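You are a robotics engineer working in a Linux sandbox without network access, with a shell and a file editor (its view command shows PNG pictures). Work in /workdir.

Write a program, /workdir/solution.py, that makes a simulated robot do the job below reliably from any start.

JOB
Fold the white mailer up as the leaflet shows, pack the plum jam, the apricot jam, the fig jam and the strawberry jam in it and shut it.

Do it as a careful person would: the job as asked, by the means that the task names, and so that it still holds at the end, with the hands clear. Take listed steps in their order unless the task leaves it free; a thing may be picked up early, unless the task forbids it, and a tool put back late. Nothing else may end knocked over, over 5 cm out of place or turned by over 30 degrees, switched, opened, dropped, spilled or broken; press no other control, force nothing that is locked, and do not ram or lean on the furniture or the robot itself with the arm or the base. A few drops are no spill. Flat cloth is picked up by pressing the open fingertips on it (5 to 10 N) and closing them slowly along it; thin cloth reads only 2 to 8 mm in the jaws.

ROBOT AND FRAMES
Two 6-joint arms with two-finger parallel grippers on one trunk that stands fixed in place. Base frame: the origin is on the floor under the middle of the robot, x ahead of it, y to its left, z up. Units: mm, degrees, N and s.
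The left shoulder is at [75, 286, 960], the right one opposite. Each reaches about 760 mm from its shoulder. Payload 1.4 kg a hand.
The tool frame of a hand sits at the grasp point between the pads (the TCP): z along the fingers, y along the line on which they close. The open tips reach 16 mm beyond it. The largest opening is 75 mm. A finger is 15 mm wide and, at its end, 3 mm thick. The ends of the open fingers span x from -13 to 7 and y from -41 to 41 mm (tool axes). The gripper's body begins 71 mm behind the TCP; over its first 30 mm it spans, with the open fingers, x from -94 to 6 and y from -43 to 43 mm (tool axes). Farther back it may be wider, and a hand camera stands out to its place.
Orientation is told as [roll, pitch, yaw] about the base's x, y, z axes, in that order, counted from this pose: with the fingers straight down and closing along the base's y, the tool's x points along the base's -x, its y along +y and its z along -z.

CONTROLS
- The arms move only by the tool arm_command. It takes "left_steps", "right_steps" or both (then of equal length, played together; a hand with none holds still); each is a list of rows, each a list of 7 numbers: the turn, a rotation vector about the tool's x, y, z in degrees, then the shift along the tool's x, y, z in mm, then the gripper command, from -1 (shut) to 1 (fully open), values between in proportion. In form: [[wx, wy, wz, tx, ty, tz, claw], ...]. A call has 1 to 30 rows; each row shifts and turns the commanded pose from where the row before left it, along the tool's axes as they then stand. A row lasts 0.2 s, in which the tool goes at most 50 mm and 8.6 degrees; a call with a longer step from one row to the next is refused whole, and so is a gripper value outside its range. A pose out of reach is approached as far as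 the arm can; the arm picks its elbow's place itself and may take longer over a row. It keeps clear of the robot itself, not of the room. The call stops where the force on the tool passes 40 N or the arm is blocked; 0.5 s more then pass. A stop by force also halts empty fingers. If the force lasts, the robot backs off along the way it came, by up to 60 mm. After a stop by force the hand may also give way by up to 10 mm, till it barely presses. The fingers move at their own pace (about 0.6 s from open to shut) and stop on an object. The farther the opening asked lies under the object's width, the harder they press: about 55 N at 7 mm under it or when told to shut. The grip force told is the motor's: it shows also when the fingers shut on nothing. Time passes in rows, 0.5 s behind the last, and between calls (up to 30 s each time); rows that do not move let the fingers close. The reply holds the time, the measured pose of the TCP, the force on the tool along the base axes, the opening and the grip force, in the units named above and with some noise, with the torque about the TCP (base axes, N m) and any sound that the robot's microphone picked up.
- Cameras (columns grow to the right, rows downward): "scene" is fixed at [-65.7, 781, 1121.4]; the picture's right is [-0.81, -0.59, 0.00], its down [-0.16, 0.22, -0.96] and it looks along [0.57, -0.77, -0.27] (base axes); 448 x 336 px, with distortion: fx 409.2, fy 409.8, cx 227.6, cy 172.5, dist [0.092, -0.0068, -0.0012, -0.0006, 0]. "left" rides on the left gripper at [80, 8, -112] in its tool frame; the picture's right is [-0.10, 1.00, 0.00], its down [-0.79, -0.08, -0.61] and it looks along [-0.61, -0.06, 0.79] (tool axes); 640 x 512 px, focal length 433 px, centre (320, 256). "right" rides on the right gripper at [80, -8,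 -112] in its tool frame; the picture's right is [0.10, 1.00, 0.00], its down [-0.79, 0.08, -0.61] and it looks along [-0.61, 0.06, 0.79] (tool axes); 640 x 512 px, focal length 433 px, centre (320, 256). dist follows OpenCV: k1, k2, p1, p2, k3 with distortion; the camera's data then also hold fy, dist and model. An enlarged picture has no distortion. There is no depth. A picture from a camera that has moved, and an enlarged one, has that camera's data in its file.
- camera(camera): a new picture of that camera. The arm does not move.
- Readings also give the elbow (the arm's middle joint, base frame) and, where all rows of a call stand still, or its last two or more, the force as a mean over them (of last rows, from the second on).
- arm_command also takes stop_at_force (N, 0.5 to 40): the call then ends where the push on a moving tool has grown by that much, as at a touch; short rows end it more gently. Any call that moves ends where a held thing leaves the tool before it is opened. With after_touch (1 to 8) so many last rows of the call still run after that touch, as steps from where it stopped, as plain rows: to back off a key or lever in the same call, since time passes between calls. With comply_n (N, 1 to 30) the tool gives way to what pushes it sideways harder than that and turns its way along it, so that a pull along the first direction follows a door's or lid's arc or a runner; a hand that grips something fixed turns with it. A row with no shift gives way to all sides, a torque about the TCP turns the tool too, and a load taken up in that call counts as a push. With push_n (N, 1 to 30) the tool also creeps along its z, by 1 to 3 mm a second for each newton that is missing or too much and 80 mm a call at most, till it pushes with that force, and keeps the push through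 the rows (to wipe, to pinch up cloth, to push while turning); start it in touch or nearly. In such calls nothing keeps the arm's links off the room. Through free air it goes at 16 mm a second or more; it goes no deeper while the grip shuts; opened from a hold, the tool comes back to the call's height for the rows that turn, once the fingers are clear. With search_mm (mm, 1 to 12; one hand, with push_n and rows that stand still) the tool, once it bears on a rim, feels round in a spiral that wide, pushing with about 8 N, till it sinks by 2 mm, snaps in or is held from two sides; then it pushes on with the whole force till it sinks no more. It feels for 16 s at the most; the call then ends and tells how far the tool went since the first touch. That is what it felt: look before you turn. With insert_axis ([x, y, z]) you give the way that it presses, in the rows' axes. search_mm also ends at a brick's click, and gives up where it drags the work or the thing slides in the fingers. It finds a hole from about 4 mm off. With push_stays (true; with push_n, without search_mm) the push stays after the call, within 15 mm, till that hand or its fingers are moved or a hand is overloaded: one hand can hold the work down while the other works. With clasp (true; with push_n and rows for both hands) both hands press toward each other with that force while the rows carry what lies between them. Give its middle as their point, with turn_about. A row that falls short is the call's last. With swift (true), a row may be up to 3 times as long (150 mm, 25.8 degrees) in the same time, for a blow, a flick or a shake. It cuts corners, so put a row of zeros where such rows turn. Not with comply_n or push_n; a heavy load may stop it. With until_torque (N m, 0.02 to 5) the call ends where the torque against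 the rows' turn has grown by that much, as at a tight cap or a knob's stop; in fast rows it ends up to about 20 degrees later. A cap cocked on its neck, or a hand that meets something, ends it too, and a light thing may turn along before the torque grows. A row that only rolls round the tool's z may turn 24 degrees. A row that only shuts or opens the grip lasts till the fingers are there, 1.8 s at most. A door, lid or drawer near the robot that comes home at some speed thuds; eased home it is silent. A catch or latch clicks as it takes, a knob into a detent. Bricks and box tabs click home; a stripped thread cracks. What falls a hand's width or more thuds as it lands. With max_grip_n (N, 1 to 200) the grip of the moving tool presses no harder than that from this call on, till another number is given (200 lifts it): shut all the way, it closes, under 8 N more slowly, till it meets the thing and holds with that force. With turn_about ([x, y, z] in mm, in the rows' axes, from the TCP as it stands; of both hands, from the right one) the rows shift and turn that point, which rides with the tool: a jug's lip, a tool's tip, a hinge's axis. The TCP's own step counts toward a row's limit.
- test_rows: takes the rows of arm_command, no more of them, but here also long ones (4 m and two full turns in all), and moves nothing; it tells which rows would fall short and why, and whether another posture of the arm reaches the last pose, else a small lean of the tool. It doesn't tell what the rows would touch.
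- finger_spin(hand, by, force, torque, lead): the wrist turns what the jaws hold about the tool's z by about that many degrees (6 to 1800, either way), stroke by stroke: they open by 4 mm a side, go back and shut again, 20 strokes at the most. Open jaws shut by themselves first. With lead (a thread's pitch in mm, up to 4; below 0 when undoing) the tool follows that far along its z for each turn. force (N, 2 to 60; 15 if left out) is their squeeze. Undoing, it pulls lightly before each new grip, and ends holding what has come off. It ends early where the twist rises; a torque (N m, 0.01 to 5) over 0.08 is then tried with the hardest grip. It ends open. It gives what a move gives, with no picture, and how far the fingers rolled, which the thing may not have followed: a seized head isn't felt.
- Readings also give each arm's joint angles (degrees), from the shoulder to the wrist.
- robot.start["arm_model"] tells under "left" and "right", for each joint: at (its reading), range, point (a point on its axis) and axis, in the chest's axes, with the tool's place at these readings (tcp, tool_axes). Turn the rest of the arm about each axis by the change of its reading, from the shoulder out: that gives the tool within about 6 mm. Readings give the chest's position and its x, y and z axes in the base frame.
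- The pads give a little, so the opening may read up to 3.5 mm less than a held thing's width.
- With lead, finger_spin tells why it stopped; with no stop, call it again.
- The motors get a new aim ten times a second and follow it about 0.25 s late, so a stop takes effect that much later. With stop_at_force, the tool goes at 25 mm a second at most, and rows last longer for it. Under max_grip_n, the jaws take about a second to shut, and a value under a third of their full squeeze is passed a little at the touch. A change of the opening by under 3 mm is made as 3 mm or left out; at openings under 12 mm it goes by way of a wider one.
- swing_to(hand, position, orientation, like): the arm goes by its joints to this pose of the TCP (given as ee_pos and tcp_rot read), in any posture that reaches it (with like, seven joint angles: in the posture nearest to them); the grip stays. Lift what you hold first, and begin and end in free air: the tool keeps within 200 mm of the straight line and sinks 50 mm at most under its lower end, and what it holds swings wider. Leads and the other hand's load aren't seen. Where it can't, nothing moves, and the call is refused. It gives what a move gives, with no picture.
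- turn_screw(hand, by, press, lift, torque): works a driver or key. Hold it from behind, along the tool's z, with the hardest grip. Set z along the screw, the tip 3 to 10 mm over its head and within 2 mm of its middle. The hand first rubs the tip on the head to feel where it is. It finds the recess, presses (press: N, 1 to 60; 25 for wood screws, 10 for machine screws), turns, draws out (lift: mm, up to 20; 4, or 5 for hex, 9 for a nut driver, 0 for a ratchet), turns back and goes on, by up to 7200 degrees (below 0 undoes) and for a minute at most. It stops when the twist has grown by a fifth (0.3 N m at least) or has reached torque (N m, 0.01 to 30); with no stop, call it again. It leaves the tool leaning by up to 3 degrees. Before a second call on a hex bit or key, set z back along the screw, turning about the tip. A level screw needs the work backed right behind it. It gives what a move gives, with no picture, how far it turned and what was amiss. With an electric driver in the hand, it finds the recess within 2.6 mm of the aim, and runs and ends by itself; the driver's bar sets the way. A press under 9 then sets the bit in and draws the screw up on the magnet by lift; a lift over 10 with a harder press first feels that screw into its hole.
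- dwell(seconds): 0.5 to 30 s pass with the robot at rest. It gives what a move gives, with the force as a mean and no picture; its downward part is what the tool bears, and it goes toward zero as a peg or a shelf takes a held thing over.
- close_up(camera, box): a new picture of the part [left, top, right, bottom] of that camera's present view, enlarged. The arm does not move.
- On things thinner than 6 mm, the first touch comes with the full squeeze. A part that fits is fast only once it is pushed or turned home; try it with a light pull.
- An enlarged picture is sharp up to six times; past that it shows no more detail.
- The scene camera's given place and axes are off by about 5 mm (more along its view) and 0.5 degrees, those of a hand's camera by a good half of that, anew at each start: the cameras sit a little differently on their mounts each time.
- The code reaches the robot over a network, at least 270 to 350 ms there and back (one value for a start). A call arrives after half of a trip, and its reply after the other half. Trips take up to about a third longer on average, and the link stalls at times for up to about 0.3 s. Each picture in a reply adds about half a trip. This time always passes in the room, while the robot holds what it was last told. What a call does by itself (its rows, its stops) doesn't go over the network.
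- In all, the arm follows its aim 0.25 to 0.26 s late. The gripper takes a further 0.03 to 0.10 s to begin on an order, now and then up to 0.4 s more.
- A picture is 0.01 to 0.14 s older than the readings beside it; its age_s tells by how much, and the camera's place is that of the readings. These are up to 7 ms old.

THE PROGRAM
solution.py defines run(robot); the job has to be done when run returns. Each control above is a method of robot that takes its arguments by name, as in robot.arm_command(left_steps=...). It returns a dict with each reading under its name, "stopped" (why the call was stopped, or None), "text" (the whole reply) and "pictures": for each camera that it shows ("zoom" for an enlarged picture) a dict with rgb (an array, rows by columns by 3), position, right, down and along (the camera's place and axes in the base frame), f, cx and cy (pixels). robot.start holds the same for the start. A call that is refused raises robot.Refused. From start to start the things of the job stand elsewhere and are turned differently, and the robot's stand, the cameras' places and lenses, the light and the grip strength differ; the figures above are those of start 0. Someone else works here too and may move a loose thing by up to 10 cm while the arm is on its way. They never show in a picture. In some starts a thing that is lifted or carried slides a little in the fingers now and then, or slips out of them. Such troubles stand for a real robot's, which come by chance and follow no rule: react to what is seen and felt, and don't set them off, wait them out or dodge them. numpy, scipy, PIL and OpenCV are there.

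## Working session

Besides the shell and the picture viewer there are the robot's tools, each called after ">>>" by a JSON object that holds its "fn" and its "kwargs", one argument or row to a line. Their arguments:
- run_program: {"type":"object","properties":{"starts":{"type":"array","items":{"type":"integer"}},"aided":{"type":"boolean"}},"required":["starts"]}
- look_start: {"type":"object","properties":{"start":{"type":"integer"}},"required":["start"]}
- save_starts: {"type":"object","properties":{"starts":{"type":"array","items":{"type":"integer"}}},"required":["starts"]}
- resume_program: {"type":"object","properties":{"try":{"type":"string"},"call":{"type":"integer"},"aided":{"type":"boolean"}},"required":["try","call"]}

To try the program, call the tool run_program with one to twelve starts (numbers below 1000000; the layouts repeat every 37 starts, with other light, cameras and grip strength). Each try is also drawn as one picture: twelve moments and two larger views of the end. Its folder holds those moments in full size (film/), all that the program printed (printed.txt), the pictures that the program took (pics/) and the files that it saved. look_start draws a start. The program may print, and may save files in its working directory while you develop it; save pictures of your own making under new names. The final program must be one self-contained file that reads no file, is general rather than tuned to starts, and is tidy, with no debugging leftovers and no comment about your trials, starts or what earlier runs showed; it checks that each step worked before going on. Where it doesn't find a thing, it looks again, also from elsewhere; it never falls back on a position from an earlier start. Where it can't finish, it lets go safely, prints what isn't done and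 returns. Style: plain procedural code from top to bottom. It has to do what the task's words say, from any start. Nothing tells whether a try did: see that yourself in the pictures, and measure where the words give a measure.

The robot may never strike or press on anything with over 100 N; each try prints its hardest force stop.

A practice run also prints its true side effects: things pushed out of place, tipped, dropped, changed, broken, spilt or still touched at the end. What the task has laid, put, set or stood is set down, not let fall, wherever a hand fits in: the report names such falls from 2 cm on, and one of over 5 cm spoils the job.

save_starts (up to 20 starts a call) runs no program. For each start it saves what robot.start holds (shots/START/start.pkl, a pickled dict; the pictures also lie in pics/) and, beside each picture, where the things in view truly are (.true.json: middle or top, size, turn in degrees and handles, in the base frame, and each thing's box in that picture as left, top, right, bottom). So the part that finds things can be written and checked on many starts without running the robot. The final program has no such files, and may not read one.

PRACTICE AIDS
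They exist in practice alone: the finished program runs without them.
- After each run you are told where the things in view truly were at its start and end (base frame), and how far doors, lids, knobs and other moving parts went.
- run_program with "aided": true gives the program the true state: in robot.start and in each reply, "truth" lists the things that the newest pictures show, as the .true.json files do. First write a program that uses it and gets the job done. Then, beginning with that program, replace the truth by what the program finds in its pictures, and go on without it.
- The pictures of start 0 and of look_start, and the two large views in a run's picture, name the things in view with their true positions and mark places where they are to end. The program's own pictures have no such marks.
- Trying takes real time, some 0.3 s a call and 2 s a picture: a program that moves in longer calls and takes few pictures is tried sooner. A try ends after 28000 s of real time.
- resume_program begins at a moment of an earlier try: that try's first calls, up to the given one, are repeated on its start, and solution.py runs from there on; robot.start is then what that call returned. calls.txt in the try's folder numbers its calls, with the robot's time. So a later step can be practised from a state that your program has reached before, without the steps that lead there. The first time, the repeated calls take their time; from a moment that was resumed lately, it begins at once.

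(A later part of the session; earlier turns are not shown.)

```bash
cd /workdir; ls; ls src dev; wc -l src/* dev/s.py dev/h.py; cat src/a_geo.py src/b_card.py
```

```text
__pycache__
dev
pics
runs
shots
solution.py
src
start0
summ.py
dev:
base.py
bf.py
bf2.py
cal1.py
cal2.py
cal3.py
card.py
comp.py
dry.py
e1.py
e10.py
e2.py
e3.py
e4.py
e5.py
e6.py
e7.py
e8.py
e9.py
h.py
kin.py
kinfit.py
l.sh
last.sh
lay.py
layouts.py
mk.sh
mont.py
off.py
rect.py
s.py
s_old.py
vfit.py
vis0.py
x.py

src:
a_geo.py
b_card.py
c_est.py
d_move.py
e_find.py
  109 src/a_geo.py
   89 src/b_card.py
  285 src/c_est.py
  152 src/d_move.py
   38 src/e_find.py
  275 dev/s.py
  152 dev/h.py
 1100 total
"""Folds a roll-end mailer from its flat blank, packs four jars of jam in it and shuts it.

Units are mm, degrees and N. A pose is a pair (TCP position, tool axes).
"""
import re
from types import SimpleNamespace

import cv2
import numpy as np

TABLE = 770.0
SIDE = {'left': 1.0, 'right': -1.0}
UP = np.array([0.0, 0.0, 1.0])
S = SimpleNamespace()


class Unfinished(Exception):
    """A step of the job could not be done."""


# ---------------------------------------------------------------- geometry

def rot(vector):
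    return cv2.Rodrigues(np.radians(np.asarray(vector, float)))[0]


def rot_vector(R):
    return np.degrees(cv2.Rodrigues(R)[0][:, 0])


def heading(azimuth):
    return np.array([np.cos(np.radians(azimuth)), np.sin(np.radians(azimuth)), 0.0])


def wrapped(angle):
    return (angle + 180.0) % 360.0 - 180.0


def tool_axes(yaw, toward=0.0, lean=0.0):
    """The tool points down, is turned by yaw, then leans till its fingers point toward an azimuth."""
    return rot(lean * heading(toward - 90)) @ rot(yaw * UP) @ np.diag([-1.0, 1.0, -1.0])


def roll_pitch_yaw(R):
    M = R @ tool_axes(0)
    return np.degrees([np.arctan2(M[2, 1], M[2, 2]), -np.arcsin(M[2, 0]), np.arctan2(M[1, 0], M[0, 0])])


# ---------------------------------------------------------------- the arms

JOINT_LOW = np.array([-148.0, -88, 2, -88, 2, -118])
JOINT_HIGH = np.array([173.0, 118, 175, 88, 178, 118])
JOINT_STIFFNESS = np.array([300.0, 330, 260, 14, 14, 8])    # N m / rad, motor and gears together
MOTOR_GIVE = np.array([0.12, 0.12, 0.15, 3.7, 4.3, 6.3])     # degrees / N m
FRICTION_LAG = np.array([0.08, 0.18, 0.25, 0.6, 0.4, 0.25])
TIP = 16.0


def joints_for(hand, p, R):
    """The joint angles of a pose, and the reach that is to spare there."""
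    s = SIDE[hand]
    z = R[:, 2]
    wrist = p - 166.3 * z - 44.0 * R[:, 0] - [60, 300 * s, 960]
    azimuth = np.arctan2(wrist[1], wrist[0])
    out = heading(np.degrees(azimuth))
    pitch = np.arctan2(-z[2], z @ out)
    swing = np.arcsin(np.clip(z @ np.cross(UP, out), -1, 1))
    back = -(out * np.sin(pitch) + UP * np.cos(pitch))
    roll = np.arctan2(np.cross(back, R[:, 0]) @ z, back @ R[:, 0])
    r, h = wrist @ out - 20 - 74 * np.cos(pitch), wrist[2] + 74 * np.sin(pitch)
    upper, fore = 264.0, 252.24
    d = np.clip(np.hypot(r, h), 30, upper + fore - 1e-6)
    shoulder = np.arctan2(r, h) - np.arccos((upper ** 2 + d ** 2 - fore ** 2) / (2 * upper * d))
    elbow = np.pi - np.arccos((upper ** 2 + fore ** 2 - d ** 2) / (2 * upper * fore)) + np.arctan2(60, 245)
    q = [-s * azimuth, shoulder, elbow, pitch - shoulder - elbow + np.pi / 2, np.pi / 2 + s * swing, -s * roll]
    return np.degrees(q), upper + fore - np.hypot(r, h)


def margin(hand, p, R):
    q, spare = joints_for(hand, p, R)
    return min(np.min(q - JOINT_LOW), np.min(JOINT_HIGH - q), spare)


def chain(hand, q):
    """The pose at these joint angles, with each joint's axis and a point on it."""
    s = SIDE[hand]
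    offsets = ([60, 300 * s, 960], [20, 0, 0], [0, 0, 264], [245, 0, 60], [74, 0, 0], [0, 0, 0])
    own_axes = ([0, 0, -s], [0, 1, 0], [0, 1, 0], [0, 1, 0], [0, 0, s], [-s, 0, 0])
    p, A, points, axes = np.zeros(3), np.eye(3), [], []
    for offset, axis, angle in zip(offsets, np.array(own_axes, float), q - [0, 0, 90, 0, 90, 0]):
        p = p + A @ offset
        points.append(p)
        axes.append(A @ axis)
        A = A @ rot(axis * angle)
    R = A @ [[0, 0, 1], [0, 1, 0], [-1, 0, 0]]
    return p + R @ [44, 0, 166.3], R, np.array(points), np.array(axes)


def torques(points, axes, at, force):
    """The joint torques in N m that a force at a point gives."""
    return np.sum(axes * np.cross(at - points, force), axis=1) / 1000


def gravity(hand, q):
    p, R, points, axes = chain(hand, q)
    masses = ((1.0, points[2], 1), (0.8, points[3], 2), (0.4, points[4], 3), (0.7, p + R @ [-44, 0, -100], 5))
    return sum(torques(points, axes, at, -9.81 * m * UP) * (np.arange(6) <= last) for m, at, last in masses)


# ---------------------------------------------------------------- the mailer
# Its own frame: u runs from the front wall to the lid, v to the left, z up, from the middle of the floor.

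CARD = 2.8


def mirrored(points, su=1, sv=1):
    return [(su * u, sv * v) for u, v in points]


def symmetric(half):
    return half + mirrored(half[::-1], sv=-1)


def die_line():
    """For each panel its parent, a point on its crease, the way it lies from there, and its outline."""
    notch = [(-120 + 10.5 * np.cos(a), 10.5 * np.sin(a)) for a in np.radians([15, 45, 70, 90])]
    corner = [(265 + 22 * np.sin(a), 49.5 + 22 * np.cos(a)) for a in np.radians([0, 22, 45, 68, 90])]
    ear = [(59, 84.8), (59, 132), (63, 136.3), (100, 136.3), (114.3, 113), (117, 84.8)]
    wing = [(122, 76.7), (123.5, 89), (131, 102), (145, 115), (169, 128.5), (203, 128.5), (222, 76.7)]
    panels = {
        'floor': (None, (0, 0), (0, 0), symmetric([(-57.5, 88.2), (57.5, 88.2)])),
        'front': ('floor', (-57.5, 0), (-1, 0), symmetric(notch + [(-120, 84.8), (-57.5, 84.8)])),
        'back': ('floor', (57.5, 0), (1, 0), symmetric([(57.5, 84.5), (120.5, 84.5)])),
        'lid': ('back', (120.5, 0), (1, 0), symmetric([(120.5, 76.7), (231, 76.7)])),
        'tuck': ('lid', (231, 0), (1, 0), symmetric([(231, 71.5)] + corner))}
    for s in (1, -1):
        strips = (('outer', 'floor', 88.2, 57.5, 151.3, 57.5), ('top', ('outer', s), 151.3, 53.8, 158, 53.5),
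                  ('inner', ('top', s), 158, 53.5, 216, 50.5))
        for name, parent, v0, u0, v1, u1 in strips:
            panels[name, s] = (parent, (0, v0 * s), (0, s), mirrored([(-u0, v0), (-u1, v1), (u1, v1), (u0, v0)], sv=s))
        panels['front ear', s] = ('front', (0, 84.8 * s), (0, s), mirrored(ear, -1, s))
        panels['back ear', s] = ('back', (0, 84.8 * s), (0, s), mirrored(ear, 1, s))
        panels['wing', s] = ('lid', (0, 76.7 * s), (0, s), mirrored(wing, 1, s))
    return panels


PANELS = die_line()
CREASES = list(PANELS)[1:]
SLOTS = [mirrored([(18, 79.5), (18, 83.5), (41, 83.5), (41, 79.5)], su, sv) for su in (1, -1) for sv in (1, -1)]


def panel_frames(folds):
    """For each panel (R, t), which take (u, v, height over the card's mid-plane) into the mailer's frame."""
    frames = {'floor': (np.eye(3), CARD / 2 * UP)}
    for name in CREASES:
        parent, at, way, _ = PANELS[name]
        R, t = frames[parent]
        Q, at = rot(np.array([way[1], -way[0], 0.0]) * folds.get(name, 0.0)), np.array([*at, 0.0])
        frames[name] = (R @ Q, t + R @ (at - Q @ at))
    return frames


def within(outline, point):
    return cv2.pointPolygonTest(np.float32(outline), (float(point[0]), float(point[1])), False) >= 0


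def edge_samples(step=5.0):
    """Rows of (panel number, u, v, outward normal, whether it is a cut edge) along every panel's outline."""
    rows = []
    for k, (name, (_, _, _, outline)) in enumerate(PANELS.items()):
        for ring in [outline] + (SLOTS if name == 'floor' else []):
            corners = np.array(ring, float)
            for a, b in zip(corners, np.roll(corners, -1, axis=0)):
                length = np.linalg.norm(b - a)
                if length < step:
                    continue
                normal = np.array([b[1] - a[1], a[0] - b[0]]) / length
                if within(ring, (a + b) / 2 + 0.3 * normal) == (ring is outline):
                    normal = -normal
                for share in (np.arange(length // step) + 0.5) / (length // step):
                    point = a + (b - a) * share
                    joined = ring is outline and any(within(p[3], point + 0.4 * normal) for p in PANELS.values())
                    rows.append([k, *point, *normal, not joined])
    return np.array(rows)


def panel_raster():
    """The panel number at each half millimetre of the blank, from u = -130 and v = -230; 255 is air."""
    raster = np.full((920, 860), 255, np.uint8)
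    for k, outline in [*enumerate(p[3] for p in PANELS.values()), *((255, slot) for slot in SLOTS)]:
        cv2.fillPoly(raster, [np.int32(np.round((np.array(outline) + [130, 230]) * 2))], k)
    return raster


EDGES = edge_samples()
RASTER = panel_raster()
```

```bash
cd /workdir; cat src/c_est.py src/d_move.py
```

```text
# ---------------------------------------------------------------- what is known, and how well
# One vector S.x with its covariance S.P holds, for each arm, how the true joints differ from their readings and
# how the camera sits; then the mailer's place on the table and the angle of each crease.

OFFSET, FLEX, SLACK, LAG, PLAY, MOUNT = (np.arange(a, b) for a, b in ((0, 6), (6, 10), (10, 12), (12, 18), (18, 24), (24, 30)))
ARM = {'left': np.arange(30), 'right': 30 + np.arange(30)}
BOX = 60 + np.arange(3)
FOLD = {name: 63 + k for k, name in enumerate(CREASES)}
PLAY_SPREAD = 0.22
ARM_SPREAD = np.r_[[1.5, 2, 2, 2, 2, 2], [0.15, 0.3, 0.6, 0.6], [0.4, 0.4], [0.25] + [0.1] * 5, [PLAY_SPREAD] * 6,
                   [2.5, 2, 3, 0.3, 0.3, 0.3]]


def begin_estimate():
    S.x = np.zeros(63 + len(CREASES))
    S.x[BOX] = 420, 200, 0
    S.P = np.diag(np.r_[ARM_SPREAD, ARM_SPREAD, [200, 200, 90], np.zeros(len(CREASES))] ** 2)


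def expect(index, value, spread):
    """Replaces what was known about these numbers."""
    S.x[index] = value
    S.P[index, :] = 0
    S.P[:, index] = 0
    S.P[index, index] = np.square(spread)


def doubt(index, spread):
    S.P[index, index] += np.square(spread)


def folds(x):
    return {name: x[k] for name, k in FOLD.items()}


def fold(name):
    return S.x[FOLD[name]]


def box_frame(x):
    return np.array([*x[BOX[:2]], TABLE]), rot(x[BOX[2]] * UP)


def world(point):
    origin, A = box_frame(S.x)
    return origin + np.asarray(point, float) @ A.T


def joint_error(x, hand, load, way):
    """True minus read joint angles, under these gravity torques and after moving this way."""
    a = x[ARM[hand]]
    return (a[OFFSET] + a[PLAY] + a[LAG] * way + np.r_[0, a[FLEX], 0] * load
            + np.r_[0, 0, 0, a[SLACK], 0] * np.tanh(load / 0.1))


def read_joints(hand):
    roll, pitch, yaw = S.reading[hand + '_tcp_rot']
    R = rot([0, 0, yaw]) @ rot([0, pitch, 0]) @ rot([roll, 0, 0]) @ tool_axes(0)
    return joints_for(hand, np.array(S.reading[hand + '_ee_pos'], float), R)[0]


def true_pose(hand):
    q = read_joints(hand)
    return chain(hand, q + joint_error(S.x, hand, gravity(hand, q), S.way[hand]))[:2]


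def gap(hand):
    return S.reading[hand + '_finger_gap']


def update(residuals, prior, free, scale, noise):
    """Moves S.x to where it best explains residuals(x), outliers aside; returns the covariance there."""
    mean, P = prior
    free = free[np.diag(P)[free] > 1e-8]
    for _ in range(2):
        r = residuals(S.x)
        J = np.zeros((len(r), len(mean)))
        for k in free:
            x = S.x.copy()
            x[k] += 0.01
            J[:, k] = (residuals(x) - r) / 0.01
        weighted = J.T / (noise ** 2 * (1 + (r / scale) ** 2))
        posterior = np.linalg.solve(np.eye(len(mean)) + P @ weighted @ J, P)
        S.x = mean + posterior @ weighted @ (J @ (S.x - mean) - r)
    return (posterior + posterior.T) / 2


# ---------------------------------------------------------------- pictures

FINGER = np.array([(x, y, z) for z, back, thick in ((16, -4, 3), (-11, -23, 7), (-37, -42, 18), (-51, -58, 25), (-62, -75, 25))
                   for x in (back, 6) for y in (0, thick)], float)


def camera_mount(x, hand):
    """The camera's place and its right, down and along axes in the tool's frame."""
    s = SIDE[hand]
    along = np.array([-0.6095, -0.0597 * s, 0.7906])
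    right = np.array([-0.0975 * s, 0.9952, 0.0])
    a = x[ARM[hand]][MOUNT]
    return a[:3] + [80, 7.85 * s, -111.45], rot(a[3:]) @ np.column_stack([right, np.cross(along, right), along])


def camera_pose(x, view):
    p, R = chain(view.hand, view.q + joint_error(x, view.hand, view.load, view.way))[:2]
    place, axes = camera_mount(x, view.hand)
    return p + R @ place, R @ axes


def project(view, camera, points):
    local = (points - camera[0]) @ camera[1]
    return view.centre + view.f * local[..., :2] / np.maximum(local[..., 2:], 1.0)


def rays(view, camera, pixels):
    flat = (pixels - view.centre) / view.f
    return np.concatenate([flat, np.ones_like(flat[..., :1])], axis=-1) @ camera[1].T


def sample(image, pixels):
    """The image's values at these pixels, zero beyond its border."""
    pixels = np.float32(pixels)
    values = cv2.remap(image, pixels.reshape(len(pixels), -1, 2), None, cv2.INTER_LINEAR)
    return values.reshape(pixels.shape[:-1] + image.shape[2:])


def make_view(hand, picture):
    """A hand camera's picture with the arm's state, its log brightness and warmth, and where the gripper is not."""
    q = read_joints(hand)
    logs = np.log(cv2.GaussianBlur(picture['rgb'].astype(np.float32), (0, 0), 0.7) + 12)
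    view = SimpleNamespace(hand=hand, q=q, load=gravity(hand, q), way=S.way[hand].copy(), gap=gap(hand), rgb=picture['rgb'],
                           f=picture['f'], centre=np.array([picture['cx'], picture['cy']]) - 0.5,
                           bright=logs.mean(axis=2), warm=logs[..., 0] - logs[..., 2])
    view.clear = np.ones(view.bright.shape, np.float32)
    view.clear[385:] = 0
    for s in (1, -1):
        finger = project(view, camera_mount(S.x, hand), (FINGER + [0, view.gap / 2, 0]) * [1, s, 1])
        for k in range(0, len(FINGER) - 4, 4):
            cv2.fillConvexPoly(view.clear, cv2.convexHull(np.int32(finger[k:k + 8])), 0)
    view.clear = cv2.erode(view.clear, np.ones((15, 15)), borderValue=0)
    return view


def look(hand):
    return make_view(hand, S.robot.camera(camera=hand)['pictures'][hand])


def fit_fingertips(views):
    """Finds how the camera sits on its gripper from where the open fingertips show in these views."""
    view = views[0]
    grey = np.percentile([v.rgb.mean(axis=2) for v in views], 70, axis=0).astype(np.float32)
    tips = np.array([[5.7, s * (view.gap / 2 + 2), 15.6] for s in (1, -1)])
    seen = []
    for u, v in np.int32(project(view, camera_mount(S.x, view.hand), tips)) - 25:
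        patch = cv2.resize(grey[v:v + 60, u:u + 50], None, fx=4, fy=4)
        dark = patch < (np.percentile(patch[-30:], 10) + np.median(patch[:40])) / 2
        labels = cv2.connectedComponents(np.uint8(dark))[1]
        rows, columns = np.nonzero(labels == np.bincount(labels[-8:][dark[-8:]], minlength=1).argmax())
        seen.append([u + columns[rows < rows.min() + 10].mean() / 4 - 0.4, v + rows.min() / 4 - 0.5])
    S.P = update(lambda x: (project(view, camera_mount(x, view.hand), tips) - seen).ravel(),
                 (S.x, S.P), ARM[view.hand][MOUNT], 25, 1.0)


def panel_poses(x):
    origin, A = box_frame(x)
    frames = panel_frames(folds(x))
    return np.array([A @ frames[name][0] for name in PANELS]), np.array([origin + A @ frames[name][1] for name in PANELS])


def on_panels(poses, panel, points):
    return np.einsum('nij,nj->ni', poses[0][panel], points) + poses[1][panel]


def first_panel(poses, eye, directions):
    """The number of the panel that each ray meets first, or -1."""
    first, nearest = np.full(directions.shape[:-1], -1), np.full(directions.shape[:-1], np.inf)
    for k, (R, t) in enumerate(zip(*poses)):
        start, along = (eye - t) @ R, directions @ R
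        depth = -start[2] / np.where(np.abs(along[..., 2]) < 1e-9, 1e-9, along[..., 2])
        cell = np.int32(np.clip((start[:2] + depth[..., None] * along[..., :2] + [130.25, 230.25]) * 2, 0, [859, 919]))
        hit = (RASTER[cell[..., 1], cell[..., 0]] == k) & (depth > 0) & (depth < nearest)
        first[hit], nearest[hit] = k, depth[hit]
    return first


def cardness(view):
    """For each pixel 1 where it looks like white card, -1 where it is coloured, 0 where it is dark or hidden."""
    top = np.percentile(view.bright[view.clear > 0], 90)
    return np.clip((0.27 - view.warm) / 0.1, -1, 1) * np.clip((view.bright - top + 1.0) / 0.3, 0, 1) * view.clear


def table_grid(middle, half, cell):
    steps = np.arange(-half, half + 1e-6, cell)
    x, y = np.meshgrid(middle[0] + steps, middle[1] + steps)
    return np.dstack([x, y, np.full_like(x, TABLE)])


def search_mailer(views, span, turn):
    """Slides and turns the mailer's shape over the table as the views show it; returns the best pose and its score."""
    cell, half = 4.0, 320.0
    cameras = [camera_pose(S.x, view) for view in views]
    origin = box_frame(S.x)[0]
    grid = table_grid(origin, half + span, cell)
    seen = sum(sample(cardness(view), project(view, camera, grid)) for view, camera in zip(views, cameras))
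    shape = np.float32(first_panel(panel_poses(S.x), cameras[0][0], table_grid(origin, half, cell) - cameras[0][0]) >= 0)
    rim = cv2.dilate(shape, np.ones((11, 11))) - shape
    core = cv2.erode(shape, np.ones((11, 11)))
    template = shape - 0.7 * core - rim
    best = (-np.inf,)
    for angle in np.arange(-turn, turn + 1e-6, 3.0):
        M = cv2.getRotationMatrix2D((half / cell, half / cell), -angle, 1)
        scores = cv2.matchTemplate(np.float32(np.clip(seen, -1, 1)), cv2.warpAffine(template, M, template.shape), cv2.TM_CCORR)
        _, score, _, (column, row) = cv2.minMaxLoc(scores)
        best = max(best, (score / np.abs(template).sum(), column * cell - span, row * cell - span, angle))
    return S.x[BOX] + best[1:], best[0]


def match_edges(view, reach):
    """Finds the mailer's outline against the table within reach pixels of where it should be."""
    camera, poses = camera_pose(S.x, view), panel_poses(S.x)
    panel = EDGES[:, 0].astype(int)
    facing = np.sign(np.sum((camera[0] - poses[1]) * poses[0][:, :, 2], axis=1))
    points = np.c_[EDGES[:, 1:3], facing[panel] * CARD / 2]
    outward = np.c_[EDGES[:, 3:5], np.zeros(len(EDGES))]

    def pixels(local):
        return project(view, camera, on_panels(poses, panel, local))

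    at = pixels(points)
    normal = (pixels(points + np.cross(outward, UP)) - at)[:, ::-1] * [1, -1]
    normal /= np.linalg.norm(normal, axis=1, keepdims=True) + 1e-9
    normal *= np.sign(np.sum(normal * (pixels(points + outward) - at), axis=1, keepdims=True))
    middle = pixels(points * [1, 1, 0])
    inside, outside = (first_panel(poses, camera[0], rays(view, camera, middle + d * normal)) for d in (-4, 4))
    use = (inside == panel) & (outside < 0) & (sample(view.clear, at) > 0.99)
    if use.sum() < 10:
        return None
    panel, points, at, normal = panel[use], points[use], at[use], normal[use]
    steps = np.arange(-reach - 3, reach + 6.01, 0.5)
    line = at[:, None] + steps[:, None] * normal[:, None]
    bright, warm = sample(view.bright, line), sample(view.warm, line)
    white = np.percentile(warm[:, :4], 35)
    card = np.clip(1 - (warm - white - 0.08) / 0.3, 0, 1)
    drop = (card[:, :-4] - card[:, 4:])[:, :-6] * (bright[:, :-10] > np.median(bright[:, :4]) - 0.7)
    k, rows = np.clip(drop.argmax(axis=1), 1, drop.shape[1] - 2), np.arange(len(drop))
    before, peak, after = drop[rows, k - 1], drop[rows, k], drop[rows, k + 1]
    offset = steps[k + 2] + 0.25 * np.clip((before - after) / np.minimum(before - 2 * peak + after, -1e-6), -2, 2)
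    found = (peak > 0.2) & (warm[rows, k + 10] > white + 0.2) & (bright[rows, k + 10] > bright[rows, k] - 1.6)
    return SimpleNamespace(panel=panel[found], points=points[found], normal=normal[found], tried=panel,
                           target=(at + offset[:, None] * normal)[found])


def edge_residuals(x, view, edges):
    at = project(view, camera_pose(x, view), on_panels(panel_poses(x), edges.panel, edges.points))
    return np.sum((at - edges.target) * edges.normal, axis=1)


def fit_view(view, reaches=(14, 7, 4), guess=None):
    """Refines the estimate by one view, starting from a guess at the mailer's pose if one is given.

    Returns the share of the outline in view that fits; a view that fits badly changes nothing.
    """
    prior = (S.x, S.P)
    free = np.r_[ARM[view.hand], BOX, list(FOLD.values())]
    if guess is not None:
        corners = np.array([[u, v, 0.0] for u in (-80, 120) for v in (-120, 120)])

        def corner_pixels(x):
            origin, A = box_frame(x)
            return project(view, camera_pose(x, view), origin + corners @ A.T).ravel()

        S.x = S.x.copy()
        S.x[BOX] = guess
        target = corner_pixels(S.x)
        update(lambda x: corner_pixels(x) - target, prior, free, 1e3, 2.0)
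    for reach in reaches:
        edges = match_edges(view, reach)
        if edges is None or len(edges.panel) < 15:
            S.x = prior[0]
            return 0.0
        P = update(lambda x: edge_residuals(x, view, edges), prior, free, max(reach / 3, 1.2), max(reach / 2, 2.5))
    share = np.sum(np.abs(edge_residuals(S.x, view, edges)) < 2) / len(edges.tried)
    S.x, S.P = (S.x, P) if share > 0.25 else prior
    return share


# ---------------------------------------------------------------- moving

def aim(pose, grip=None, force=(0, 0, 0), off=0.0, shut=False):
    """A way point: the true pose, the opening, and the force to give there at a fingertip off the middle.

    With shut the jaws are told to close all the way, and the opening is the one that they should stop at.
    """
    return SimpleNamespace(p=np.asarray(pose[0], float), R=pose[1], grip=grip, force=np.asarray(force, float), off=off, shut=shut)


def take_reading(reply):
    S.reading = reply
    for hand in SIDE:
        q = read_joints(hand)
        kept = np.ones(len(S.x))
        kept[ARM[hand][PLAY]] = np.exp(-np.abs(q - S.joints[hand]) / 30)
        S.x = S.x * kept
        S.P = S.P * np.outer(kept, kept) + np.diag((1 - kept ** 2) * PLAY_SPREAD ** 2)
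        S.way[hand] = np.clip(S.way[hand] + (q - S.joints[hand]) / 0.4, -1, 1)
        S.joints[hand] = q


def forget_aim(hand):
    """After a stop the commanded pose is no longer known, and is reckoned from the readings."""
    q = read_joints(hand)
    p, _, points, axes = chain(hand, q)
    load = torques(points, axes, p, S.reading[hand + '_contact_force']) + axes @ S.reading[hand + '_ft_torque']
    S.command[hand], S.reckoned[hand] = chain(hand, q - MOTOR_GIVE * load)[:2], True
    S.aim[hand] = aim(true_pose(hand), S.aim[hand].grip if hand in S.aim else gap(hand))


def rows_through(hand, points):
    """Rows for arm_command, with the arm's errors and its give under each point's force allowed for."""
    rows, way, last = [], S.way[hand], joints_for(hand, S.aim[hand].p, S.aim[hand].R)[0]
    for point in points:
        q = joints_for(hand, point.p, point.R)[0]
        way, last = np.clip(way + (q - last) / 0.4, -1, 1), q
        give = np.degrees(torques(*chain(hand, q)[2:], point.p + point.R @ [0, point.off, TIP], point.force) / JOINT_STIFFNESS)
        p, R = chain(hand, q - joint_error(S.x, hand, gravity(hand, q), way) + give + FRICTION_LAG * way)[:2]
        p0, R0 = S.command[hand]
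        turn, shift = rot_vector(R0.T @ R), p - p0
        count = int(max(np.linalg.norm(turn) / 8.5, np.linalg.norm(shift) / 49)) + 1
        for k in range(count):
            step = (R0 @ rot(turn * k / count)).T @ shift / count
            rows.append([*map(float, turn / count), *map(float, step), -1.0 if point.shut else float(np.clip(point.grip / 37.5 - 1, -1, 1))])
        S.command[hand], S.aim[hand] = (p, R), point
    return rows


def between(hand, points, step):
    """The way points with straight steps of at most this length filled in."""
    last, out = S.aim[hand], []
    for point in points:
        grip = last.grip if point.grip is None else point.grip
        turn = rot_vector(last.R.T @ point.R)
        count = int(max(np.linalg.norm(point.p - last.p) / step, np.linalg.norm(turn) / min(7, step / 2),
                        np.linalg.norm(point.force - last.force) / 3)) + 1
        for share in np.arange(1, count + 1) / count:
            out.append(aim((last.p + (point.p - last.p) * share, last.R @ rot(turn * share)), last.grip + (grip - last.grip) * share,
                           last.force + (point.force - last.force) * share, last.off + (point.off - last.off) * share, point.shut))
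        last = out[-1]
    return out


def move(step=30.0, rest=1, options=None, carrying=False, **ways):
    """Takes one hand or both through their way points; tells whether the move ran to its end.

    Card that comes out of the jaws is no reason to stop unless something is being carried.
    """
    filled = {hand: between(hand, points, step) for hand, points in ways.items()}
    for hand, points in filled.items():
        if min(margin(hand, point.p, point.R) for point in points) < -1:
            raise Unfinished(f'the {hand} arm cannot reach where it has to go')
    count = max(map(len, filled.values())) + rest
    filled = {hand: points + points[-1:] * (count - len(points)) for hand, points in filled.items()}
    done = 0
    while done < count:
        for hand, point in S.holding.items():
            if hand not in filled and S.aim[hand] is not point:
                take_reading(S.robot.arm_command(**{hand + '_steps': rows_through(hand, [point])}))
        rows = {hand + '_steps': rows_through(hand, points[done:done + 26]) for hand, points in filled.items()}
        length = max(map(len, rows.values()))
        for own in rows.values():
            own += [[0.0] * 6 + own[-1][6:]] * (length - len(own))
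        reply = S.robot.arm_command(**rows, **(options or {}))
        take_reading(reply)
        if not reply['stopped'] and 'out of reach' not in reply['text']:
            done += 26
            continue
        for hand in SIDE:
            forget_aim(hand)
        row = re.search(r'stopped in row (\d+).*left the tool', reply['text'])
        if carrying or not row:
            return False
        done += max(int(row[1]) - 1, 1)
    return True


def swing(hand, pose, grip=None, floor=TABLE + 150):
    """Way points that turn the joints evenly to a pose, with the TCP kept over a height between the ends."""
    start, end = joints_for(hand, S.aim[hand].p, S.aim[hand].R)[0], joints_for(hand, *pose)[0]
    count = int(np.abs(end - start).max() / 5) + 1
    points = [aim(chain(hand, start + (end - start) * k / count)[:2], grip) for k in range(1, count + 1)]
    return points


def view_pose(target, distance, R):
    """The pose with these axes from which the camera sees the target just beyond the fingertips."""
    return target - R @ (np.array([80, 0, -111]) + distance * np.array([-0.44, 0, 0.9])), R


def begin(robot):
    S.robot, S.reading = robot, robot.start
    begin_estimate()
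    S.joints = {hand: read_joints(hand) for hand in SIDE}
    S.way = {hand: np.zeros(6) for hand in SIDE}
    S.command, S.aim, S.reckoned, S.holding = {}, {}, {}, {}
    for hand in SIDE:
        forget_aim(hand)


def at(point, axes, grip=0.0, finger=0, force=(0, 0, 0), shut=False):
    """A way point told in the mailer's frame: where the fingertips are, or the inner edge of one of them."""
    A = box_frame(S.x)[1]
    R = A @ axes
    off = finger * (grip / 2 + 0.7)
    return aim((world(point) - R @ [0, off, TIP], R), grip, A @ np.asarray(force, float), off, shut)


def shifted(point, shift, grip=None):
    return aim((point.p + shift, point.R), point.grip if grip is None else grip)


def on(panel, angles, point, axes, grip=0.0, finger=0, force=(0, 0, 0), shut=False):
    """A way point that rides with a panel when the creases stand at these angles; told as for the flat blank."""
    R, t = panel_frames({**folds(S.x), **angles})[panel]
    return at(t + R @ np.asarray(point, float), R @ axes, grip, finger, force, shut)


def go(hand, point):
    """Goes through free air to a way point, turning the joints evenly."""
    move(**{hand: swing(hand, (point.p, point.R), point.grip)})
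    if S.reckoned[hand]:
        p, R = S.command[hand]
        like = np.insert(joints_for(hand, p, R)[0], 2, 0)
        try:
            take_reading(S.robot.swing_to(hand=hand, position=p.tolist(), orientation=roll_pitch_yaw(R).tolist(), like=like.tolist()))
            S.reckoned[hand] = False
        except S.robot.Refused:
            pass
```

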